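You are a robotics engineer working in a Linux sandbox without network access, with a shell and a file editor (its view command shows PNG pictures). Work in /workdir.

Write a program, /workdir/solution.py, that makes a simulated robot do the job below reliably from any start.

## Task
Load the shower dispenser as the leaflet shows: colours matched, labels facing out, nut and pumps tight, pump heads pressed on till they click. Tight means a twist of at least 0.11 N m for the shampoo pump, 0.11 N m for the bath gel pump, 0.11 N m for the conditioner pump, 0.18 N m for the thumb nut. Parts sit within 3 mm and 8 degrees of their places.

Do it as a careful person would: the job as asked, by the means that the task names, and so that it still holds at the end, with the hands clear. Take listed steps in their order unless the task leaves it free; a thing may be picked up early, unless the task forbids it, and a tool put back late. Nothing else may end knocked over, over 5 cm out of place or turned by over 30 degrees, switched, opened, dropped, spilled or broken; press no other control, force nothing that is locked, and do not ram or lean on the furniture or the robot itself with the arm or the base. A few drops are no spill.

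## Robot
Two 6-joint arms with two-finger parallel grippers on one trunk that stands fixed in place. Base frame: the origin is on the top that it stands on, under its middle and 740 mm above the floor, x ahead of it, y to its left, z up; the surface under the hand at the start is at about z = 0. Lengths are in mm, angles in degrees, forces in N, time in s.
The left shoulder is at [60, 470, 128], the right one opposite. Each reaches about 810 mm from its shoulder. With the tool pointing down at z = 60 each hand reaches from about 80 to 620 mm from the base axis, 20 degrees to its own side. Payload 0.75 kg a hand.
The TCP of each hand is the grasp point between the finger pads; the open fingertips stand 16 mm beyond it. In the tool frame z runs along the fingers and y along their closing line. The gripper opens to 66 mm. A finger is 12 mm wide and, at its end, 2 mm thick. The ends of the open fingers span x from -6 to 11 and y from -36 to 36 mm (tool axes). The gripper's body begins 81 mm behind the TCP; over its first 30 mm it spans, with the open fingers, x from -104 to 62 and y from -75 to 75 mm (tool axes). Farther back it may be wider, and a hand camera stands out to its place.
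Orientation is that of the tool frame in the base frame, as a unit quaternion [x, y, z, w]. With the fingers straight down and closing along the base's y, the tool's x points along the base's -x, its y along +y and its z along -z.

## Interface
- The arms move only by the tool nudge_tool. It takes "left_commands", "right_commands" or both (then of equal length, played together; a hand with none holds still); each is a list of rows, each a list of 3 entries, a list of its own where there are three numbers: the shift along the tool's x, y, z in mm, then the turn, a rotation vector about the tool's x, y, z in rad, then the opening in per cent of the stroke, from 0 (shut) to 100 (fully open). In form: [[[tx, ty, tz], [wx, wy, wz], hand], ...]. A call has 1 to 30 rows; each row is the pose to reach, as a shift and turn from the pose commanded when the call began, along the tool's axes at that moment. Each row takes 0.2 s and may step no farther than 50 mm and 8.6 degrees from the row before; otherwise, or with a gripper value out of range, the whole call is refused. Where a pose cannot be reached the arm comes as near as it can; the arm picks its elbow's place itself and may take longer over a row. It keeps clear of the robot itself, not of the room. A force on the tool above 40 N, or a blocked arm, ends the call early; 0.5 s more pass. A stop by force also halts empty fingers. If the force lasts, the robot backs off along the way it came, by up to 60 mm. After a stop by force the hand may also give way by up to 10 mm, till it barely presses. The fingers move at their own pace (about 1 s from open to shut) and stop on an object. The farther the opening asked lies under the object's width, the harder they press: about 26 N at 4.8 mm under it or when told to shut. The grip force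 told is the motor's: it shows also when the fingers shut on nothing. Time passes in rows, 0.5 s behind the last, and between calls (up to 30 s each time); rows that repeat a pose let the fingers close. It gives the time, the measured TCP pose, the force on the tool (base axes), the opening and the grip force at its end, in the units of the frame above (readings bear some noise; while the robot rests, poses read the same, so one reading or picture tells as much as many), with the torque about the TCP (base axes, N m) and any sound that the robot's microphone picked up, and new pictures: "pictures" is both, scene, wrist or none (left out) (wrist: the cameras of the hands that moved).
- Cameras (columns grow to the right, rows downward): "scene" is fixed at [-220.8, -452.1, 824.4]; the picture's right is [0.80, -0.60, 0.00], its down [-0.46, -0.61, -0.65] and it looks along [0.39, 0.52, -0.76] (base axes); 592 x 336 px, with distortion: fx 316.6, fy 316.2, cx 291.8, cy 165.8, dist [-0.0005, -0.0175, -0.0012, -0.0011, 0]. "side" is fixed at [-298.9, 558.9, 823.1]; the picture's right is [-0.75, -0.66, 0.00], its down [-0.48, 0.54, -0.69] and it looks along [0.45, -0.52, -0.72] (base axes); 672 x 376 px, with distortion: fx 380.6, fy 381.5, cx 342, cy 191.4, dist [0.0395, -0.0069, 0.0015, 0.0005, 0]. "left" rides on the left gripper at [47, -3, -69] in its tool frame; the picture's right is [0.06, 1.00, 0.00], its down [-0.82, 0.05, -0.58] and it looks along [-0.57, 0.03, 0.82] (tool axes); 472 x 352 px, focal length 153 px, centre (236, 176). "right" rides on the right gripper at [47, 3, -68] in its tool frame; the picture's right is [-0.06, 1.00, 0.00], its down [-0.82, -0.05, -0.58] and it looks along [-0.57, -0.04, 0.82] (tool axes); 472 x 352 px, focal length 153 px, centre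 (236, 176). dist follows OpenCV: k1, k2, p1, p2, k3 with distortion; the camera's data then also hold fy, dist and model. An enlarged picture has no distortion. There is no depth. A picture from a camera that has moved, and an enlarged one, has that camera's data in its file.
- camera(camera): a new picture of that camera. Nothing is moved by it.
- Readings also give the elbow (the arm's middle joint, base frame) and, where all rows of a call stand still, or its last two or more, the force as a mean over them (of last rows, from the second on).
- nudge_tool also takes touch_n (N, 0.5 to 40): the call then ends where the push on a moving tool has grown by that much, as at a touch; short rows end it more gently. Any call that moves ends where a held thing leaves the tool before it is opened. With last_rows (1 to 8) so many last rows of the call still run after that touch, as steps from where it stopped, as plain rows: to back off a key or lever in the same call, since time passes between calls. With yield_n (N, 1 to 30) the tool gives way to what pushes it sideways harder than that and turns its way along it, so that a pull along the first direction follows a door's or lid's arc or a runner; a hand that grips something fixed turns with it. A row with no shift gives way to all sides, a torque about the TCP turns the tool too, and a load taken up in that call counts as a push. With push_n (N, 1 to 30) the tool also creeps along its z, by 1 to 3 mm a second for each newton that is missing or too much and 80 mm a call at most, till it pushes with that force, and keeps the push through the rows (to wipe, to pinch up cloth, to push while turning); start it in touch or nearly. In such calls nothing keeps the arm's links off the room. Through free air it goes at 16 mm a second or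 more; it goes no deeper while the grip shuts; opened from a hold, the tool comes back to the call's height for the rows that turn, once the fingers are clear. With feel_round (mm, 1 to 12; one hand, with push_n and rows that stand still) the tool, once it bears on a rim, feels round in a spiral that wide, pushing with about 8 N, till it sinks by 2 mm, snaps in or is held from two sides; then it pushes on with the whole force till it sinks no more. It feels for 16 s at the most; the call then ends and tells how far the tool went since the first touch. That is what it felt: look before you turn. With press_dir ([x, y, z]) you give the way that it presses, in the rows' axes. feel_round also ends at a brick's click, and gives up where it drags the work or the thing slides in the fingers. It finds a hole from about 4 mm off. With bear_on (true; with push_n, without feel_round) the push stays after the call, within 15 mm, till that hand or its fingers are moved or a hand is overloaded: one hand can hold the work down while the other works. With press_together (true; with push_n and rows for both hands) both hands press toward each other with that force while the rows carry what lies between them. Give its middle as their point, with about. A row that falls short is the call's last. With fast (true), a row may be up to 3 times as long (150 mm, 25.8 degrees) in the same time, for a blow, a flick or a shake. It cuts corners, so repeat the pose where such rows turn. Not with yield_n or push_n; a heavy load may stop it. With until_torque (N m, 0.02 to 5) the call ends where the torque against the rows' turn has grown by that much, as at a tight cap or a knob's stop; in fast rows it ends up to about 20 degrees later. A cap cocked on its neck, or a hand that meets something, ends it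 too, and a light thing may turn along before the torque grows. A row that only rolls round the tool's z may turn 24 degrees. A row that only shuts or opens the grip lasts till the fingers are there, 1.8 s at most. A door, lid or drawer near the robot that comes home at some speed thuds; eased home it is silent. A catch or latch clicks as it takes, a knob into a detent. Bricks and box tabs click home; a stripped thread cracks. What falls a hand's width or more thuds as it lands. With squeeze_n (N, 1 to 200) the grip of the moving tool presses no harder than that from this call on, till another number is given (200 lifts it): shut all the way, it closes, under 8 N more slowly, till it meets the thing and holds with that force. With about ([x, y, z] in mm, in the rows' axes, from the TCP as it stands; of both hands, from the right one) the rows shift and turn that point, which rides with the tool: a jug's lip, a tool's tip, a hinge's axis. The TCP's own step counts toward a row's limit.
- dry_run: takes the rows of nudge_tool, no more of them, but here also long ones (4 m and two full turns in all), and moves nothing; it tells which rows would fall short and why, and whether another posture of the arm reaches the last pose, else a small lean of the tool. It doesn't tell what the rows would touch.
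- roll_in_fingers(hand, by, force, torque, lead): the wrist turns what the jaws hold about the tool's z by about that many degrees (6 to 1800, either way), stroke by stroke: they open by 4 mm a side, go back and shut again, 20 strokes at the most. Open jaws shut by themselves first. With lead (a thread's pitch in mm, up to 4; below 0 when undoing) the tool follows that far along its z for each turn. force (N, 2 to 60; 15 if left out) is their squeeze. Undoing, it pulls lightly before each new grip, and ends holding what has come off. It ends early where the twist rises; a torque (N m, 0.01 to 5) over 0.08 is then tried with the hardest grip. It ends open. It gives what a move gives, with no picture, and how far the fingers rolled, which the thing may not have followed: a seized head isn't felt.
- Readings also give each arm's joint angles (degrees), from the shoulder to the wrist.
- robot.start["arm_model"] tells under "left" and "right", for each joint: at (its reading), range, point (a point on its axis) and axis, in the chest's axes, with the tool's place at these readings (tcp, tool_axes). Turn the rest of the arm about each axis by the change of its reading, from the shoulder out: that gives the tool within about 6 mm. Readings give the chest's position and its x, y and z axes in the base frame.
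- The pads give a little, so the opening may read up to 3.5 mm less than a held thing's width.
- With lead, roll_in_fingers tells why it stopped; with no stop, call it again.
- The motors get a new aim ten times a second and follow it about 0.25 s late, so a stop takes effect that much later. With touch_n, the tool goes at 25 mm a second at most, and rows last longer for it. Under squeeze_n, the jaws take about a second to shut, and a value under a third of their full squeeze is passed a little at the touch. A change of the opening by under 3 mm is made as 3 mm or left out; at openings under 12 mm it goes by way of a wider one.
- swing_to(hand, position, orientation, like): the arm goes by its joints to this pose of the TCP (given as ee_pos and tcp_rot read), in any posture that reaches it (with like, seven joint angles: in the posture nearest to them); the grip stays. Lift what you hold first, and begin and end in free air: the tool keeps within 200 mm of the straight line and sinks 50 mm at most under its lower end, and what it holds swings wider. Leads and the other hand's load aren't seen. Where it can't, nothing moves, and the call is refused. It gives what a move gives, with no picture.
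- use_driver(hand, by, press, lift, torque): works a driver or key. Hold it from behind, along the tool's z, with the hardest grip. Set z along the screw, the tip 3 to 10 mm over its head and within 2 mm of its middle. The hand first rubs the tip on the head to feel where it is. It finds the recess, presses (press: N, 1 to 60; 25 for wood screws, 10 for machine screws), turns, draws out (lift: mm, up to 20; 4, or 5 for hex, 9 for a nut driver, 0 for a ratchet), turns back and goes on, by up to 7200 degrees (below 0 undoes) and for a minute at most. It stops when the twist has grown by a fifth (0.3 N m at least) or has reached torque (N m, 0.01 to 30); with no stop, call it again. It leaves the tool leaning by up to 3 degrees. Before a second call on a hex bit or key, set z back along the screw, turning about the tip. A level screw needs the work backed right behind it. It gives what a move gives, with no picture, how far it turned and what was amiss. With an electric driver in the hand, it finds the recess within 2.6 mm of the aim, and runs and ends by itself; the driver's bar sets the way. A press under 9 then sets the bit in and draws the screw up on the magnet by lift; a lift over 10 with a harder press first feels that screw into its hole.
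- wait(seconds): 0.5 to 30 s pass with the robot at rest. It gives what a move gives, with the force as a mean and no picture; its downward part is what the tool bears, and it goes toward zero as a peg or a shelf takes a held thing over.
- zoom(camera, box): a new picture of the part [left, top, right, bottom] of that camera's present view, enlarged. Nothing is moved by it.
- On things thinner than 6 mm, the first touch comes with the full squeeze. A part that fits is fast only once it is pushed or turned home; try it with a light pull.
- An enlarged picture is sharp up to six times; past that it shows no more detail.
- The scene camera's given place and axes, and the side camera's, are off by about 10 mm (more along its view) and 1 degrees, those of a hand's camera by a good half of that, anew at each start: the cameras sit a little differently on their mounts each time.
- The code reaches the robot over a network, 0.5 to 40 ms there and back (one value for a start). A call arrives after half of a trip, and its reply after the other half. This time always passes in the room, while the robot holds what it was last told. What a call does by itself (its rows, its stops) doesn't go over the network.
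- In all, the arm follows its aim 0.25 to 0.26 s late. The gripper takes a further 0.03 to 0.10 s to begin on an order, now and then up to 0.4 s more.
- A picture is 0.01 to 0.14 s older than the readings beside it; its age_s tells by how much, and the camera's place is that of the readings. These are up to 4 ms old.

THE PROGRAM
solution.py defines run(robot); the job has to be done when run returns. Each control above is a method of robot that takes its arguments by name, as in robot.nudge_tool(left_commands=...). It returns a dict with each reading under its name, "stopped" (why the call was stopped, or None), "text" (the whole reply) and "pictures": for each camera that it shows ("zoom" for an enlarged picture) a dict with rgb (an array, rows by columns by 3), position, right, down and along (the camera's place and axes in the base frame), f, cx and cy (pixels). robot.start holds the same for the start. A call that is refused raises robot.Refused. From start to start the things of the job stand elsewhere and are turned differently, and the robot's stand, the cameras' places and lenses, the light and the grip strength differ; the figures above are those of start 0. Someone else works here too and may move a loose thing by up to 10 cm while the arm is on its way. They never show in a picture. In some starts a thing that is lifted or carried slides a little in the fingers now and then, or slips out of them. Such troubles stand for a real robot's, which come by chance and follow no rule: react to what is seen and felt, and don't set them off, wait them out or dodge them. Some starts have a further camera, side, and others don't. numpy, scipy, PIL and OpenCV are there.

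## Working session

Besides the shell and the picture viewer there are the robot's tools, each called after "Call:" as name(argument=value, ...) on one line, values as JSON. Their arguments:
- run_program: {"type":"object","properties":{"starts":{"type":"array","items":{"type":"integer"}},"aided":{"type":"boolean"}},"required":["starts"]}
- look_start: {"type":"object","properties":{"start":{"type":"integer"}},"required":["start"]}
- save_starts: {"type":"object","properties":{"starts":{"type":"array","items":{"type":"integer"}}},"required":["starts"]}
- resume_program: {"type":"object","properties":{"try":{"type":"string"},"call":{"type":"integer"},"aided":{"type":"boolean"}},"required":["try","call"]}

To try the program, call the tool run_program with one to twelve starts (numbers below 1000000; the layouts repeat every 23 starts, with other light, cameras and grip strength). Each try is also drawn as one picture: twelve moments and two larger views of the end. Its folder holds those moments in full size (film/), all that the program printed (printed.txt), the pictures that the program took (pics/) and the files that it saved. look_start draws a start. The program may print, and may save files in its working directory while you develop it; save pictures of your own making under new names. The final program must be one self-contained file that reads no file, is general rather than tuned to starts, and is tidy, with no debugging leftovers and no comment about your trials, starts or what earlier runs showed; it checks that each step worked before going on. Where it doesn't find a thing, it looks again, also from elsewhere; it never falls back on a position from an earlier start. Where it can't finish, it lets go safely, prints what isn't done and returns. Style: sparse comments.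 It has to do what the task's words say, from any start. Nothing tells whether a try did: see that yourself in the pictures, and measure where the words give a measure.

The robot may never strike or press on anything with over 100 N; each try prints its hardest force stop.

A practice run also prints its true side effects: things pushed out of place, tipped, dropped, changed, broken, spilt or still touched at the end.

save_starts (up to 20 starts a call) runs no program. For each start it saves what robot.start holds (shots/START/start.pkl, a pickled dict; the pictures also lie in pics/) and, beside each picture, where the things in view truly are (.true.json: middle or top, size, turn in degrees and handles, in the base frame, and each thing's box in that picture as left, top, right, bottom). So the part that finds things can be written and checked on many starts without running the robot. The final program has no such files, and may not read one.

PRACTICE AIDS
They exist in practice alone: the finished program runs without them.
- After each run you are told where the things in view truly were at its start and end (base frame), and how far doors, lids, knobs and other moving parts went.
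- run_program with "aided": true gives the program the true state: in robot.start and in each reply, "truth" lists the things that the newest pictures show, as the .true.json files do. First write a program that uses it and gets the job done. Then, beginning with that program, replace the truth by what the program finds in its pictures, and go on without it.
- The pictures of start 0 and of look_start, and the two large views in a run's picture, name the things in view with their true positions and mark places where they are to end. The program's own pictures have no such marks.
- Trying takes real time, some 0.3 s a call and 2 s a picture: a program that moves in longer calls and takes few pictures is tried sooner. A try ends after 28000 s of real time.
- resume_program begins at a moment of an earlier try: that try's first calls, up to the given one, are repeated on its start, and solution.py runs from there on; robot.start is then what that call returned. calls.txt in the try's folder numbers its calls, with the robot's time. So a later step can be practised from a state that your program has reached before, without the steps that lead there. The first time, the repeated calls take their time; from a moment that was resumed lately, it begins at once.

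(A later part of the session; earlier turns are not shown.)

View /workdir/tmp/a.png

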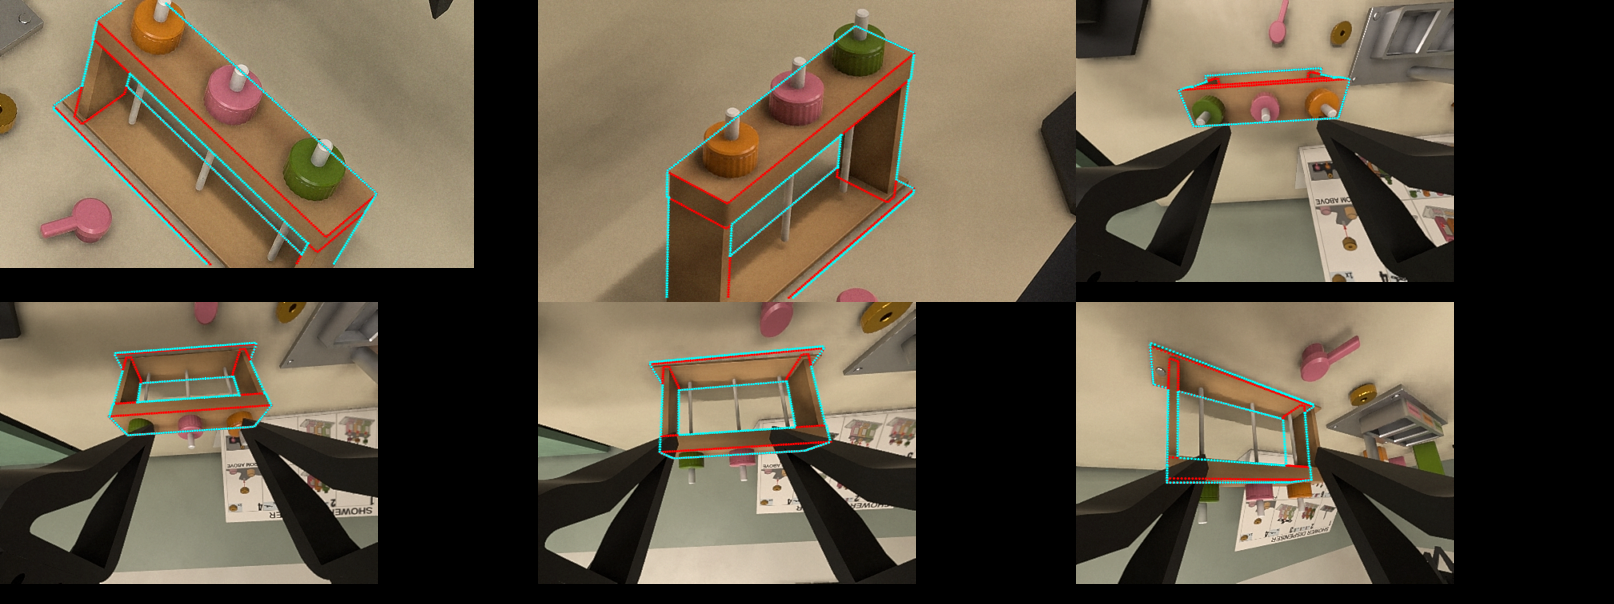

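```bash
cd /workdir; ls; ls src tmp exp; wc -l src/*.py; cat src/geo.py; cat src/vis.py
```

```text
exp
pics
runs
shots
solution.py
src
start0
tile.py
tmp
exp:
e2.py
e3.py
e4.py
e5.py

src:
__pycache__
arm.py
devlog.py
devvis.py
geo.py
kin.py
vis.py

tmp:
a.png
b.png
ba.py
base1.pkl
base1.py
base2.pkl
base2.py
cal1.py
col.py
fing1.py
fing2.py
fing3.py
h.png
hand1.py
lay.py
n.png
p.png
parts0.py
pole.py
resp.py
showlog.py
stiff.py
tri.py
y.png
zooms.py
  196 src/arm.py
   10 src/devlog.py
   41 src/devvis.py
   90 src/geo.py
   35 src/kin.py
  279 src/vis.py
  651 total
import cv2
import numpy as np
from scipy.spatial import ConvexHull
from scipy.spatial.transform import Rotation

rad, deg, norm = np.radians, np.degrees, np.linalg.norm


# ---------------------------------------------------------------- geometry

def rot(v):
    return cv2.Rodrigues(np.asarray(v, float))[0]


def rotvec(R):
    return Rotation.from_matrix(R).as_rotvec()


def rx(a):
    return rot([a, 0, 0])


def ry(a):
    return rot([0, a, 0])


def rz(a):
    return rot([0, 0, a])


def pose(p=(0, 0, 0), R=None):
    T = np.eye(4)
    T[:3, 3] = p
    if R is not None:
        T[:3, :3] = R
    return T


def inv(T):
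    return pose(-T[:3, :3].T @ T[:3, 3], T[:3, :3].T)


def apply(T, P):
    return np.asarray(P, float) @ T[:3, :3].T + T[:3, 3]


def shifted(T, d):
    return pose(T[:3, 3] + d, T[:3, :3])


def motion(x, pivot):
    """Shift x[:3] and turn x[3:] about the pivot, as a transform."""
    R = rot(x[3:])
    return pose(pivot + x[:3] - R @ pivot, R)


def gap(A, B):
    """Shift and turn that take pose B to pose A."""
    return np.r_[A[:3, 3] - B[:3, 3], rotvec(A[:3, :3] @ B[:3, :3].T)]


def skew(v):
    return np.array([[0, -v[2], v[1]], [v[2], 0, -v[0]], [-v[1], v[0], 0]])


def lever(d):
    """Refers a small shift and turn to a point that lies d farther on."""
    A = np.eye(6)
    A[:3, 3:] = -skew(d)
    return A


def spread(xy, z, tilt, turn):
    return np.diag(np.square([xy, xy, z, rad(tilt), rad(tilt), rad(turn)]))


def heading(T):
    return np.arctan2(T[1, 0], T[0, 0])


def lean(T):
    return deg(np.arccos(np.clip(T[2, 2], -1, 1)))


def wrap(a):
    return (a + np.pi) % (2 * np.pi) - np.pi


def ramp(x, lo, hi):
    return np.clip((x - lo) / (hi - lo), 0, 1)
from geo import *


# ---------------------------------------------------------------- shapes

class Solid:
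    """Convex piece. It hides what is behind it; with rim, its outline is an edge."""

    def __init__(self, points, rim=True):
        self.points, self.rim = np.asarray(points, float), rim
        self.planes = np.unique(ConvexHull(self.points).equations.round(4), axis=0)
        self.mid = (self.points.min(0) + self.points.max(0)) / 2
        self.radius = norm(self.points - self.mid, axis=1).max()

    def crossed(self, eye, P, grow):
        """Where the rays from the eye (0) to the points (1) enter it; inf if they miss."""
        out = np.full(len(P), np.inf)
        d = P - eye
        near = norm(np.cross(d, self.mid - eye), axis=1) < (self.radius + grow + 1) * norm(d, axis=1)
        if near.any():
            rate = d[near] @ self.planes[:, :3].T
            t = (grow - self.planes[:, :3] @ eye - self.planes[:, 3]) / np.where(abs(rate) < 1e-9, 1e-9, rate)
            enter, leave = np.where(rate < -1e-9, t, 0).max(1), np.where(rate >= -1e-9, t, np.inf).min(1)
            out[near] = np.where(enter < leave, enter, np.inf)
        return out


class Shape:
    """Convex pieces and sharp edges; an edge is (from, to, normal of each face, outline only)."""

    def __init__(self, solids, edges=(), flat=False):
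        self.solids, self.flat = solids, flat
        self.edges = np.array([np.hstack(e) for e in edges]).reshape(-1, 13)


def ring(r, z, at=(0, 0), n=32):
    a = np.arange(n) * 2 * np.pi / n
    r = r * (1 + np.pi ** 2 / 3 / n ** 2)
    return np.c_[at[0] + r * np.cos(a), at[1] + r * np.sin(a), np.full(n, z)]


def oblong(x0, x1, y0, y1, z, r=0.0):
    a = np.linspace(0, np.pi / 2, 4 if r else 1)
    corners = [(x1 - r, y1 - r), (x0 + r, y1 - r), (x0 + r, y0 + r), (x1 - r, y0 + r)]
    return np.array([(x + r * np.cos(b), y + r * np.sin(b), z)
                     for k, (x, y) in enumerate(corners) for b in a + k * np.pi / 2])


def turned(profile, at=(0, 0), rim=True):
    return Solid(np.vstack([ring(r, z, at) for r, z in profile]), rim)


def block(x0, x1, y0, y1, z0, z1, r=0.0, rim=True):
    return Solid(np.vstack([oblong(x0, x1, y0, y1, z, r) for z in (z0, z1)]), rim)


def border(loop, first=(0, 1), second=(1, 0), outline=False):
    """Edges of a level loop (anticlockwise); each face's normal is given as (outward, up)."""
    edges = []
    for a, b in zip(loop, np.roll(loop, -1, 0)):
        out = np.cross(b - a, [0, 0, 1]) / norm(b - a)
        edges.append((a, b, *(n[0] * out + [0, 0, n[1]] for n in (first, second)), outline))
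    return edges


class Thing:
    def __init__(self, shape, T, tint=None):
        self.shape, self.T, self.tint = shape, T, tint

    def at(self, T):
        return Thing(self.shape, T, self.tint)

    def corners(self):
        return apply(self.T, np.vstack([s.points for s in self.shape.solids]))

    def hides(self, eye, P, grow):
        Ti = inv(self.T)
        eye, P = apply(Ti, eye), apply(Ti, P)
        return np.min([s.crossed(eye, P, grow) for s in self.shape.solids], 0) < 1


# ---------------------------------------------------------------- pictures

class Picture:
    def __init__(self, data, table=(0.07, 0.19, 135.0)):
        self.rgb = np.asarray(data['rgb'], np.float32)
        self.h, self.w = self.rgb.shape[:2]
        self.f, self.centre = data['f'], np.array([data['cx'], data['cy']]) - 0.5
        self.T = pose(data['position'], Rotation.from_matrix(np.c_[data['right'], data['down'], data['along']]).as_matrix())
        self.table, self.masks = table, {}

    @property
    def eye(self):
        return self.T[:3, 3]

    def project(self, P):
        c = apply(inv(self.T), P)
        return self.centre + self.f * c[..., :2] / np.maximum(c[..., 2:], 1)

    def ray(self, uv):
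        uv = (np.asarray(uv, float) - self.centre) / self.f
        return np.concatenate([uv, np.ones_like(uv[..., :1])], -1) @ self.T[:3, :3].T

    def on_level(self, uv, z):
        d = self.ray(uv)
        return self.eye + d * (z - self.eye[2]) / np.minimum(d[..., 2:], -1e-3)

    def inside(self, uv, margin=2):
        return (uv >= margin).all(-1) & (uv[..., 0] < self.w - 1 - margin) & (uv[..., 1] < self.h - 1 - margin)

    def sample(self, image, uv):
        uv = np.asarray(uv, np.float32)
        return cv2.remap(image, uv[..., 0], uv[..., 1], cv2.INTER_LINEAR, borderMode=cv2.BORDER_REPLICATE)

    def chroma(self):
        """Log red/green, green/blue and brightness, each against the table's."""
        if 'chroma' not in self.masks:
            c = np.log(cv2.GaussianBlur(self.rgb, (0, 0), 0.8) + 4)
            self.masks['chroma'] = (c[..., 0] - c[..., 1] - float(self.table[0]), c[..., 1] - c[..., 2] - float(self.table[1]),
                                    c.max(2) - float(np.log(self.table[2])))
        return self.masks['chroma']

    def mask(self, tint):
        if tint not in self.masks:
            a, b, light = self.chroma()
            self.masks[tint] = np.float32({
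                'green': lambda: ramp(-a, 0.06, 0.16) * ramp(b, 0.15, 0.45),
                'orange': lambda: ramp(a, 0.26, 0.35) * ramp(b, 0.35, 0.6),
                'pink': lambda: ramp(a, 0.14, 0.28) * ramp(0.3 * a - b, 0.0, 0.12),
                'brass': lambda: ramp(a, 0.02, 0.1) * ramp(-a, -0.42, -0.34) * ramp(b, 0.4, 0.7),
                'wood': lambda: ramp(a, 0.08, 0.15) * ramp(b, 0.08, 0.16) * ramp(-b, -0.7, -0.5),
                'black': lambda: ramp(-light, 0.6, 1.0) * ramp(-np.hypot(a + 0.04, b + 0.12), -0.35, -0.25),
                'metal': lambda: ramp(-b, 0.04, 0.12) * ramp(-a, -0.15, -0.08) * ramp(light, -1.2, -0.9),
            }[tint]())
        return self.masks[tint]


# ---------------------------------------------------------------- fitting shapes to pictures

def outline(thing, pic, others=(), step=4.0):
    """Visible edge points of a thing, their normals in the picture, and which border on the background."""
    shape, eye = thing.shape, apply(inv(thing.T), pic.eye)
    e = shape.edges
    first, second = (((eye - e[:, :3]) * e[:, k:k + 3]).sum(1) > 0 for k in (6, 9))
    keep = np.where(e[:, 12] > 0, first != second, first | second)
    A, B, outer = [e[keep, :3]], [e[keep, 3:6]], [e[keep, 12] > 0]
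    away = [e[keep, 6:9] + e[keep, 9:12]]
    for s in shape.solids:
        P = apply(thing.T, s.points)
        if s.rim and ((P - pic.eye) @ pic.T[:3, 2]).min() > 5:
            loop = s.points[cv2.convexHull(np.float32(pic.project(P)), returnPoints=False)[:, 0]]
            A, B = A + [loop], B + [np.roll(loop, -1, 0)]
            outer, away = outer + [np.ones(len(loop), bool)], away + [(loop + B[-1]) / 2 - s.mid]
    A, B, outer, away = (np.concatenate(x) for x in (A, B, outer, away))
    a, b = pic.project(apply(thing.T, A)), pic.project(apply(thing.T, B))
    length = np.minimum(norm(b - a, axis=1), 900)
    ends = np.cumsum(length)
    if not len(ends) or ends[-1] < 2 * step:
        return np.zeros((0, 3)), np.zeros((0, 2)), np.zeros(0, bool)
    along = np.arange(step / 2, ends[-1], step)
    i = np.searchsorted(ends, along)
    Q = B[i] + (A[i] - B[i]) * ((ends[i] - along) / length[i])[:, None]
    P = apply(thing.T, Q)
    uv = pic.project(P)
    normal = (b - a)[i][:, ::-1] * [1, -1] / norm((b - a)[i], axis=1)[:, None]
    side = (pic.project(apply(thing.T, Q + 0.01 * away[i])) - uv) * normal
    normal *= np.where(side.sum(1) < 0, -1, 1)[:, None]
    ok = pic.inside(uv, 4) & ((P - pic.eye) @ pic.T[:3, 2] > 10)
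    P, Q, normal, outer = P[ok], Q[ok], normal[ok], outer[i][ok]
    ok = np.ones(len(P), bool)
    if len(P) and not shape.flat:
        enter = np.min([s.crossed(eye, Q, -0.3) for s in shape.solids], 0)
        ok, outer = enter > 1, outer & np.isinf(enter)
    for other in others:
        if ok.any():
            ok[ok] = ~other.hides(pic.eye, P[ok], 0.7)
    return P[ok], normal[ok], outer[ok]


def pixel_rates(pic, P, pivot):
    """Change of each point's pixel with a shift and turn about the pivot: n x 2 x 6."""
    c = apply(inv(pic.T), P)
    R = pic.T[:3, :3].T
    G = pic.f / c[:, 2, None, None] * (R[None, :2] - (c[:, :2] / c[:, 2:])[:, :, None] * R[None, 2:])
    return np.concatenate([G, np.cross((P - pivot)[:, None], G)], 2)


def edge_peaks(pic, uv, normal, outer, tint, reach):
    """The likeliest edges across each point: their offsets and weights, n x 4."""
    s = np.arange(-reach - 1, reach + 1.01, 0.5)
    line = uv[:, None] + s[None, :, None] * normal[:, None]
    along = normal[:, None, ::-1] * [1, -1]
    c = sum(pic.sample(pic.rgb, line + k * along) for k in (-1.3, 0, 1.3)) / 3
    c = cv2.GaussianBlur(c, (7, 1), 1.0)
    g = norm(c[:, 2:] - c[:, :-2], axis=2)
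    lo, mid, hi = g[:, :-2], g[:, 1:-1], g[:, 2:]
    s = s[2:-2]
    contrast = mid / (30 + c[:, 2:-2].mean(2))
    weight = ramp(contrast, 0.025, 0.16) * (mid > lo) * (mid >= hi)
    if tint not in (None, 'metal'):
        within, beyond = (pic.sample(pic.mask(tint), line[:, 2:-2] + k * normal[:, None]) for k in (-2.5, 2.5))
        weight = weight * np.where(outer[:, None], 0.03 + 2 * within * (1 - beyond), 0.03 + 0.6 * np.maximum(within, beyond))
    offset = s + 0.25 * (hi - lo) / np.maximum(2 * mid - lo - hi, 1e-3)
    best = np.argsort(-weight * np.exp(-0.5 * (s / reach) ** 2), 1)[:, :4]
    return np.take_along_axis(offset, best, 1), np.take_along_axis(weight, best, 1)


class Fit:
    """move: correction of the things; cov: its covariance at the pivot; share: part of the edges found."""

    def __init__(self, x, pivot, cov, info, share, count):
        self.x, self.pivot, self.cov, self.info, self.share, self.count = x, pivot, cov, info, share, count
        self.move = motion(x, pivot)


def rough_fit(things, pics, cov, pivot, others=(), tries=300):
    """Search the whole spread for the move that best lays the outlines round their colour."""
    rng = np.random.default_rng(0)
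    x, scatter = np.zeros(6), np.linalg.cholesky(cov)
    prior, best = np.linalg.inv(cov), 0.0
    for stage in range(4):
        trials = x + np.vstack([np.zeros(6), rng.normal(size=(tries, 6)) @ scatter.T])
        R = Rotation.from_rotvec(trials[:, 3:]).as_matrix()
        score, count = np.zeros(len(trials)), 0
        D = motion(x, pivot)
        for pic in pics:
            for thing in things:
                P, normal, outer = outline(thing.at(D @ thing.T), pic, others, 5.0)
                keep = np.flatnonzero(outer)[::1 + outer.sum() // 120]
                if len(keep) < 5:
                    continue
                P, normal = apply(inv(D), P[keep]), normal[keep]
                uv = pic.project((P - pivot) @ R.transpose(0, 2, 1) + pivot + trials[:, None, :3])
                blur = float(np.clip(0.3 * norm(uv.std(0), axis=1).mean(), 1.2, 0.25 * norm(uv[0].std(0)) + 1.2))
                m = cv2.GaussianBlur(pic.mask(thing.tint), (0, 0), blur)
                score += (pic.sample(m, uv - 1.5 * blur * normal) - pic.sample(m, uv + 1.5 * blur * normal)).sum(1)
                count += len(keep)
        if not count:
            return np.zeros(6), 0.0
        score = score / count - 0.004 * ((trials @ prior) * trials).sum(1)
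        elite = trials[np.argsort(-score)[:12]]
        x, best = elite[:3].mean(0) if stage else elite[0], score.max()
        scatter = np.linalg.cholesky(0.8 * np.cov(elite.T) + 0.12 * scatter @ scatter.T)
    return x, best


def fit(things, pics, cov, pivot=None, others=(), rough=False, width=None):
    """Move a rigid group of things so that its edges lie on those in the pictures."""
    pivot = things[0].T[:3, 3].copy() if pivot is None else np.asarray(pivot, float)
    x = rough_fit(things, pics, cov, pivot, others)[0] if rough else np.zeros(6)
    prior = np.linalg.inv(cov)
    info, share, count = np.zeros((6, 6)), 0.0, 0
    for stage in range(3):
        D = motion(x, pivot)
        group = [t.at(D @ t.T) for t in things]
        rows = []
        for pic in pics:
            for t in group:
                P, normal, outer = outline(t, pic, [o for o in group if o is not t] + list(others))
                if len(P):
                    J = np.einsum('nk,nkj->nj', normal, pixel_rates(pic, P, pivot + x[:3]))
                    if width is None:
                        width = 3.0 if rough else float(np.clip(np.sqrt(((J @ cov) * J).sum(1)).mean(), 1.5, 12))
                    rows.append((J, *edge_peaks(pic, pic.project(P), normal, outer, t.tint, int(2.5 * width) + 2)))
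        if not rows:
            return Fit(np.zeros(6), pivot, cov, np.zeros((6, 6)), 0.0, 0)
        J, offset, weight = (np.concatenate(v) for v in zip(*rows))
        count, dx = len(J), np.zeros(6)
        last = max(1.0, 0.45 * width) if stage < 2 else 0.8
        for sigma in np.geomspace(width, last, 8):
            miss = offset - (J @ dx)[:, None]
            w = weight * np.exp(-0.5 * (miss / sigma) ** 2)
            w = w / (w.sum(1, keepdims=True) + 0.08) / (1 + count / 150)
            info = (J.T * w.sum(1)) @ J
            dx += np.linalg.solve(info + prior, J.T @ (w * miss).sum(1) - prior @ (x + dx))
        share = float((((abs(offset - (J @ dx)[:, None]) < 1.5) * weight).max(1) > 0.1).mean())
        x = np.r_[x[:3] + dx[:3], rotvec(rot(dx[3:]) @ rot(x[3:]))]
        width = max(1.3, last)
    return Fit(x, pivot, np.linalg.inv(info + prior), info, share, count)
```

```bash
cd /workdir; cat src/arm.py; cat src/devvis.py src/devlog.py
```

```text
from vis import *


# ---------------------------------------------------------------- arms

UPPER, FORE, HAND, STROKE = np.array([59.55, 0, 300]), 300.0, 199.8, 66.0
LOWEST, HIGHEST = rad([-171, -100, 28, -100, 12, -171]), rad([171, 66, 172, 100, 122, 171])
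FRICTION = rad([0.13, 0.66, 0.46, 0.2, 0.22, 0.2])
GIVE = rad([1.3, 0.25, 0.27, 4.0, 1.6, 4.0]) / 1000


class Trouble(Exception):
    pass


def down(yaw, tilt=(0, 0)):
    """Fingers down; tilt is a turn about the tool's x and y."""
    return rz(yaw) @ ry(np.pi) @ rot([tilt[0], tilt[1], 0])


class Arm:
    """Joint readings plus their offsets are q; aim is what the motors were last told."""

    def __init__(self, robot, name):
        self.robot, self.name = robot, name
        self.side = 1 if name == 'left' else -1
        self.shoulder = np.array([60.0, 470.0 * self.side, 128.0])
        s = self.side
        self.mount = self.given_mount = pose([46.6, -3.0 * s, -68.6], Rotation.from_matrix(
            [[0.0597 * s, -0.8165, -0.5743], [0.9982, 0.0488 * s, 0.0345 * s], [0, -0.5752, 0.818]]).as_matrix())
        self.offset, self.grip, self.held, self.lost = np.zeros(6), 100.0, None, True
        self.read(robot.start)
        self.aim = self.motors.copy()

    def chain(self, q):
        s = -self.side
        R1 = rz(s * q[0])
        R2, R3 = R1 @ ry(q[1]), R1 @ ry(q[1] + q[2])
        R4 = R3 @ rz(s * q[3])
        R6 = R4 @ ry(q[4]) @ rz(s * q[5])
        elbow = self.shoulder + R2 @ UPPER
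        wrist = elbow + R3[:, 2] * FORE
        axes = np.array([[0, 0, s], R1[:, 1], R1[:, 1], s * R3[:, 2], R4[:, 1], s * R6[:, 2]])
        return pose(wrist + R6[:, 2] * HAND, R6), axes, np.array([self.shoulder] * 2 + [elbow] + [wrist] * 3)

    def fk(self, q):
        return self.chain(q)[0]

    def jacobian(self, q, point=(0, 0, 0)):
        T, axes, pivots = self.chain(q)
        return np.vstack([np.cross(axes, apply(T, point) - pivots).T, axes.T])

    def ik(self, T):
        s, w = -self.side, T[:3, 3] - T[:3, 2] * HAND - self.shoulder
        a, r, upper, kink = np.arctan2(w[1], w[0]), norm(w[:2]), norm(UPPER), np.arctan2(UPPER[0], UPPER[2])
        bend = np.arccos(np.clip((w @ w - upper ** 2 - FORE ** 2) / (2 * upper * FORE), -1, 1))
        q2 = np.arctan2(r, w[2]) - np.arctan2(FORE * np.sin(bend), upper + FORE * np.cos(bend)) - kink
        M = (rz(a) @ ry(q2 + bend + kink)).T @ T[:3, :3]
        return np.array([s * a, q2, bend + kink, s * np.arctan2(M[1, 2], M[0, 2]),
                         np.arccos(np.clip(M[2, 2], -1, 1)), s * np.arctan2(M[2, 1], -M[2, 0])])

    def slack(self, T):
        """Degrees by which the joints stay within their working range at this pose."""
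        q = self.ik(T)
        return deg(min((q - LOWEST).min(), (HIGHEST - q).min()))

    def sag(self, q):
        T, axes, pivots = self.chain(q)
        levers = np.cross(pivots[3] + 110 * T[:3, 2] - pivots, [0, 0, -1.0])
        return (levers * axes).sum(1) * rad([0, 1.95, 1.55, 3.0, 2.0, 0]) / 1000

    def read(self, reply):
        n = self.name
        q = rad(np.delete(reply[n + '_joint angles'], 2))
        miss = gap(pose(reply[n + '_ee_pos'], Rotation.from_quat(reply[n + '_tcp_rot']).as_matrix()), self.fk(q))
        J, w = self.jacobian(q), 1 / np.square([0.06] * 3 + [rad(0.05)] * 3)
        self.motors = q + np.linalg.solve((J.T * w) @ J + np.eye(6) / rad(0.04) ** 2, (J.T * w) @ miss)
        self.opening, self.squeeze, self.reply = reply[n + '_opening'], reply[n + '_gripper_force'], reply

    @property
    def q(self):
        return self.motors + self.offset

    @property
    def T(self):
        return self.fk(self.q)

    def strain(self):
        """How far each joint is held off its rest."""
        return self.motors - self.sag(self.motors) - self.aim

    def send(self, aims, grip=None, **options):
        """Play motor aims, one a row. A stop leaves the true aim unknown."""
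        self.grip = self.grip if grip is None else float(np.clip(grip, 0, 100))
        for k in range(0, len(aims), 30):
            start, rows = inv(self.fk(self.aim)), []
            for q in aims[k:k + 30]:
                D = start @ self.fk(q)
                rows.append([D[:3, 3].round(3).tolist(), rotvec(D[:3, :3]).round(6).tolist(), self.grip])
            self.read(self.robot.nudge_tool(**{self.name + '_commands': rows}, **options))
            self.aim = np.array(q)
            if self.reply['stopped'] or 'out of reach' in self.reply['text']:
                self.lose_aim()
                return False
        return True

    def lose_aim(self):
        self.aim, self.lost = self.motors - self.sag(self.motors), True

    def reset_aim(self):
        """In free air: give the motors an absolute aim where the arm stands."""
        if self.lost:
            self.aim = self.motors - self.sag(self.motors)
            T = self.fk(self.aim)
            self.read(self.robot.swing_to(hand=self.name, position=T[:3, 3].round(2).tolist(), like=np.insert(deg(self.aim), 2, 0).tolist(),
                                          orientation=Rotation.from_matrix(T[:3, :3]).as_quat().round(6).tolist()))
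            self.lost = False

    def rows_to(self, start, aim, step):
        A, B = self.fk(start), self.fk(aim)
        n = max(1, int(np.ceil(norm(B[:3, 3] - A[:3, 3]) / step)), int(np.ceil(deg(norm(rotvec(A[:3, :3].T @ B[:3, :3]))) / 8.2)))
        return [start + (aim - start) * (k + 1) / n for k in range(n)]

    def follow(self, path, step=40.0, grip=None, **options):
        """Go through joint postures that lie close together, leading each joint by its friction."""
        aims, last, lead = [self.aim], self.q, -self.strain()
        for q in path:
            lead = np.clip(lead + 2 * (q - last), -FRICTION, FRICTION)
            aims += self.rows_to(aims[-1], q - self.offset - self.sag(q) + lead, step + 8)
            last = q
        return self.send(aims[1:], grip, **options)

    def line(self, goal, step=40.0, start=None):
        """Postures along the straight way to a pose."""
        A = self.T if start is None else start
        d = gap(goal, A)
        n = max(1, int(np.ceil(norm(d[:3]) / step)), int(np.ceil(deg(norm(d[3:])) / 7)))
        return [self.ik(pose(A[:3, 3] + d[:3] * k / n, rot(d[3:] * k / n) @ A[:3, :3])) for k in range(1, n + 1)]

    def move(self, goal, step=40.0, grip=None, **options):
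        return self.follow(self.line(goal, step), step, grip, **options)

    def arc(self, goal, start=None, step=42.0):
        """Postures along a sweep round the shoulder; the wrist's place and the roll change evenly."""
        ends, a, b = [], self.q if start is None else self.ik(start), self.ik(goal)
        for q in a, b:
            w = self.chain(q)[2][3] - self.shoulder
            ends.append(np.array([q[0], norm(w[:2]), w[2], q[3], q[1] + q[2] + q[4], q[5]]))

        def posture(u):
            turn, r, z, q4, pitch, q6 = ends[0] + (ends[1] - ends[0]) * u
            q = self.ik(pose(self.shoulder + [r, 0, z - HAND], down(0)))
            return np.array([turn, q[1], q[2], q4, pitch - q[1] - q[2], q6])

        T = [self.fk(posture(u)) for u in np.linspace(0, 1, 9)]
        d = np.array([gap(A, B) for A, B in zip(T, T[1:])])
        n = max(1, int(np.ceil(8 * max(norm(d[:, :3], axis=1).max() / step, deg(norm(d[:, 3:], axis=1).max()) / 7.5))))
        return [posture(k / n) for k in range(1, n + 1)]

    def miss(self, goal, point=(0, 0, 0)):
        return gap(goal @ pose(point), self.T @ pose(point))

    def correct(self, goal, point=(0, 0, 0), scale=(0.3, 0.8, 0.7), rows=1):
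        """One fine step; scale is the error that counts sideways, in height and in angle."""
        J, e = self.jacobian(self.q, point), self.miss(goal, point)
        w = 1 / np.square([scale[0], scale[0], scale[1]] + [rad(scale[2])] * 3)
        strain, best = self.strain(), None
        for use in np.ndindex(2, 2, 2, 2, 2, 2):
            k = np.flatnonzero(use)
            dq = np.zeros(6)
            dq[k] = np.linalg.solve((J[:, k].T * w) @ J[:, k] + 1e-6 * np.eye(len(k)), (J[:, k].T * w) @ e)
            scatter = rad(0.07) + 0.12 * np.maximum(FRICTION + np.sign(dq) * strain, 0)
            cost = w @ (e - J @ dq) ** 2 + w @ (J[:, k] ** 2 @ scatter[k] ** 2)
            if best is None or cost < best[0]:
                best = cost, dq
        dq = best[1]
        lead = np.where(dq == 0, np.clip(-strain, -0.6 * FRICTION, 0.6 * FRICTION),
                        np.sign(dq) * np.clip(-strain * np.sign(dq), 0.9 * FRICTION, 2.2 * FRICTION))
        aim = self.motors + dq - self.sag(self.motors + dq) + lead
        return self.send([self.aim + (aim - self.aim) * (k + 1) / rows for k in range(rows)])

    def settle(self, goal, point=(0, 0, 0), side=0.6, height=1.0, angle=1.2, tries=8):
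        for _ in range(tries):
            e = self.miss(goal, point)
            if norm(e[:2]) < side and abs(e[2]) < height and deg(norm(e[3:])) < angle:
                return True
            if not self.correct(goal, point, (side, height, angle), 1 + int(norm(e[:3]) / 15 + deg(norm(e[3:])) / 5)):
                break
        return False

    def picture(self, data):
        """A picture of this hand's camera, placed by the corrected joints and mount."""
        pic = Picture(data)
        pic.motors = self.ik(pic.T @ inv(self.given_mount))
        pic.T = self.fk(pic.motors + self.offset) @ self.mount
        return pic
from vis import *
def draw(pic,things,others=(),scale=2,col=(0,0,255)):
    im=cv2.resize(np.clip(pic.rgb[...,::-1]*1.15,0,255).astype(np.uint8),None,fx=scale,fy=scale,interpolation=cv2.INTER_CUBIC)
    for t in things:
        P,n,outer=outline(t,pic,[o for o in things if o is not t]+list(others),3.0)
        for (u,v),o in zip(pic.project(P),outer):
            cv2.circle(im,(int(((u+.5)*scale-.5)*16),int(((v+.5)*scale-.5)*16)),10,(255,255,0) if o else col,-1,cv2.LINE_AA,4)
    return im
def shape_fit(make,params,views,free,iters=4,others=lambda v:(),verbose=True):
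    """views: list of [pics, T, tint, cov]; adjusts params and each T."""
    params=dict(params)
    for it in range(iters):
        sh=make(params); H=np.eye(len(free))*0.05; g=np.zeros(len(free))
        alt=[make({**params,k:params[k]+0.2}) for k in free]
        for v in views:
            pics,T,tint,cov=v[:4]; oth=others(v)
            f=fit([Thing(sh,T,tint)],pics,cov,others=oth,width=2.0); v[1]=T=f.move@T
            if f.share<0.4: continue
            rows=[]
            for pic in pics:
                P,n,outer=outline(Thing(sh,T,tint),pic,oth)
                if not len(P): continue
                uv=pic.project(P); J=np.einsum('nk,nkj->nj',n,pixel_rates(pic,P,T[:3,3]))
                off,w=edge_peaks(pic,uv,n,outer,tint,6)
                cols=[]
                from scipy.spatial import cKDTree
                for a in alt:
                    P2,n2,_=outline(Thing(a,T,tint),pic,(),0.7); uv2=pic.project(P2)
                    d,i=cKDTree(np.c_[uv2,n2*6]).query(np.c_[uv,n*6])
                    cols.append(np.where(d<3,((uv2[i]-uv)*n2[i]).sum(1),0)/0.2)
                rows.append((np.c_[np.array(cols).T,J],off,w))
            J,off,w=(np.concatenate(x) for x in zip(*rows))
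            w=w*np.exp(-.5*(off/(2.0 if it<iters-2 else 1.2))**2); w=w/(w.sum(1,keepdims=True)+.08)
            A=(J.T*w.sum(1))@J; b=J.T@(w*off).sum(1); n=len(free)
            K=np.linalg.inv(A[n:,n:]+np.linalg.inv(cov)*1)
            H+=A[:n,:n]-A[:n,n:]@K@A[n:,:n]; g+=b[:n]-A[:n,n:]@K@b[n:]
        d=np.linalg.solve(H,g)
        for k,x in zip(free,d): params[k]=round(params[k]+float(np.clip(x*1.2,-1,1)),2)
        if verbose: print(it,{k:params[k] for k in free},flush=True)
    if verbose: print('sd',dict(zip(free,np.sqrt(np.diag(np.linalg.inv(H))).round(2).tolist())))
    return params
import pickle,time,cv2,numpy as np
class Log:
    def __init__(s,robot,keep=True):
        s._r=robot; s.start=robot.start; s.Refused=robot.Refused; s.log=[('start',{},robot.start,{})]; s.note={}; s.keep=keep
    def __getattr__(s,n):
        f=getattr(s._r,n)
        def g(**k):
            r=f(**k); s.log.append((n,k,r,dict(s.note))); return r
        return g
    def save(s,f='log.pkl'): pickle.dump(s.log,open(f,'wb'))
```

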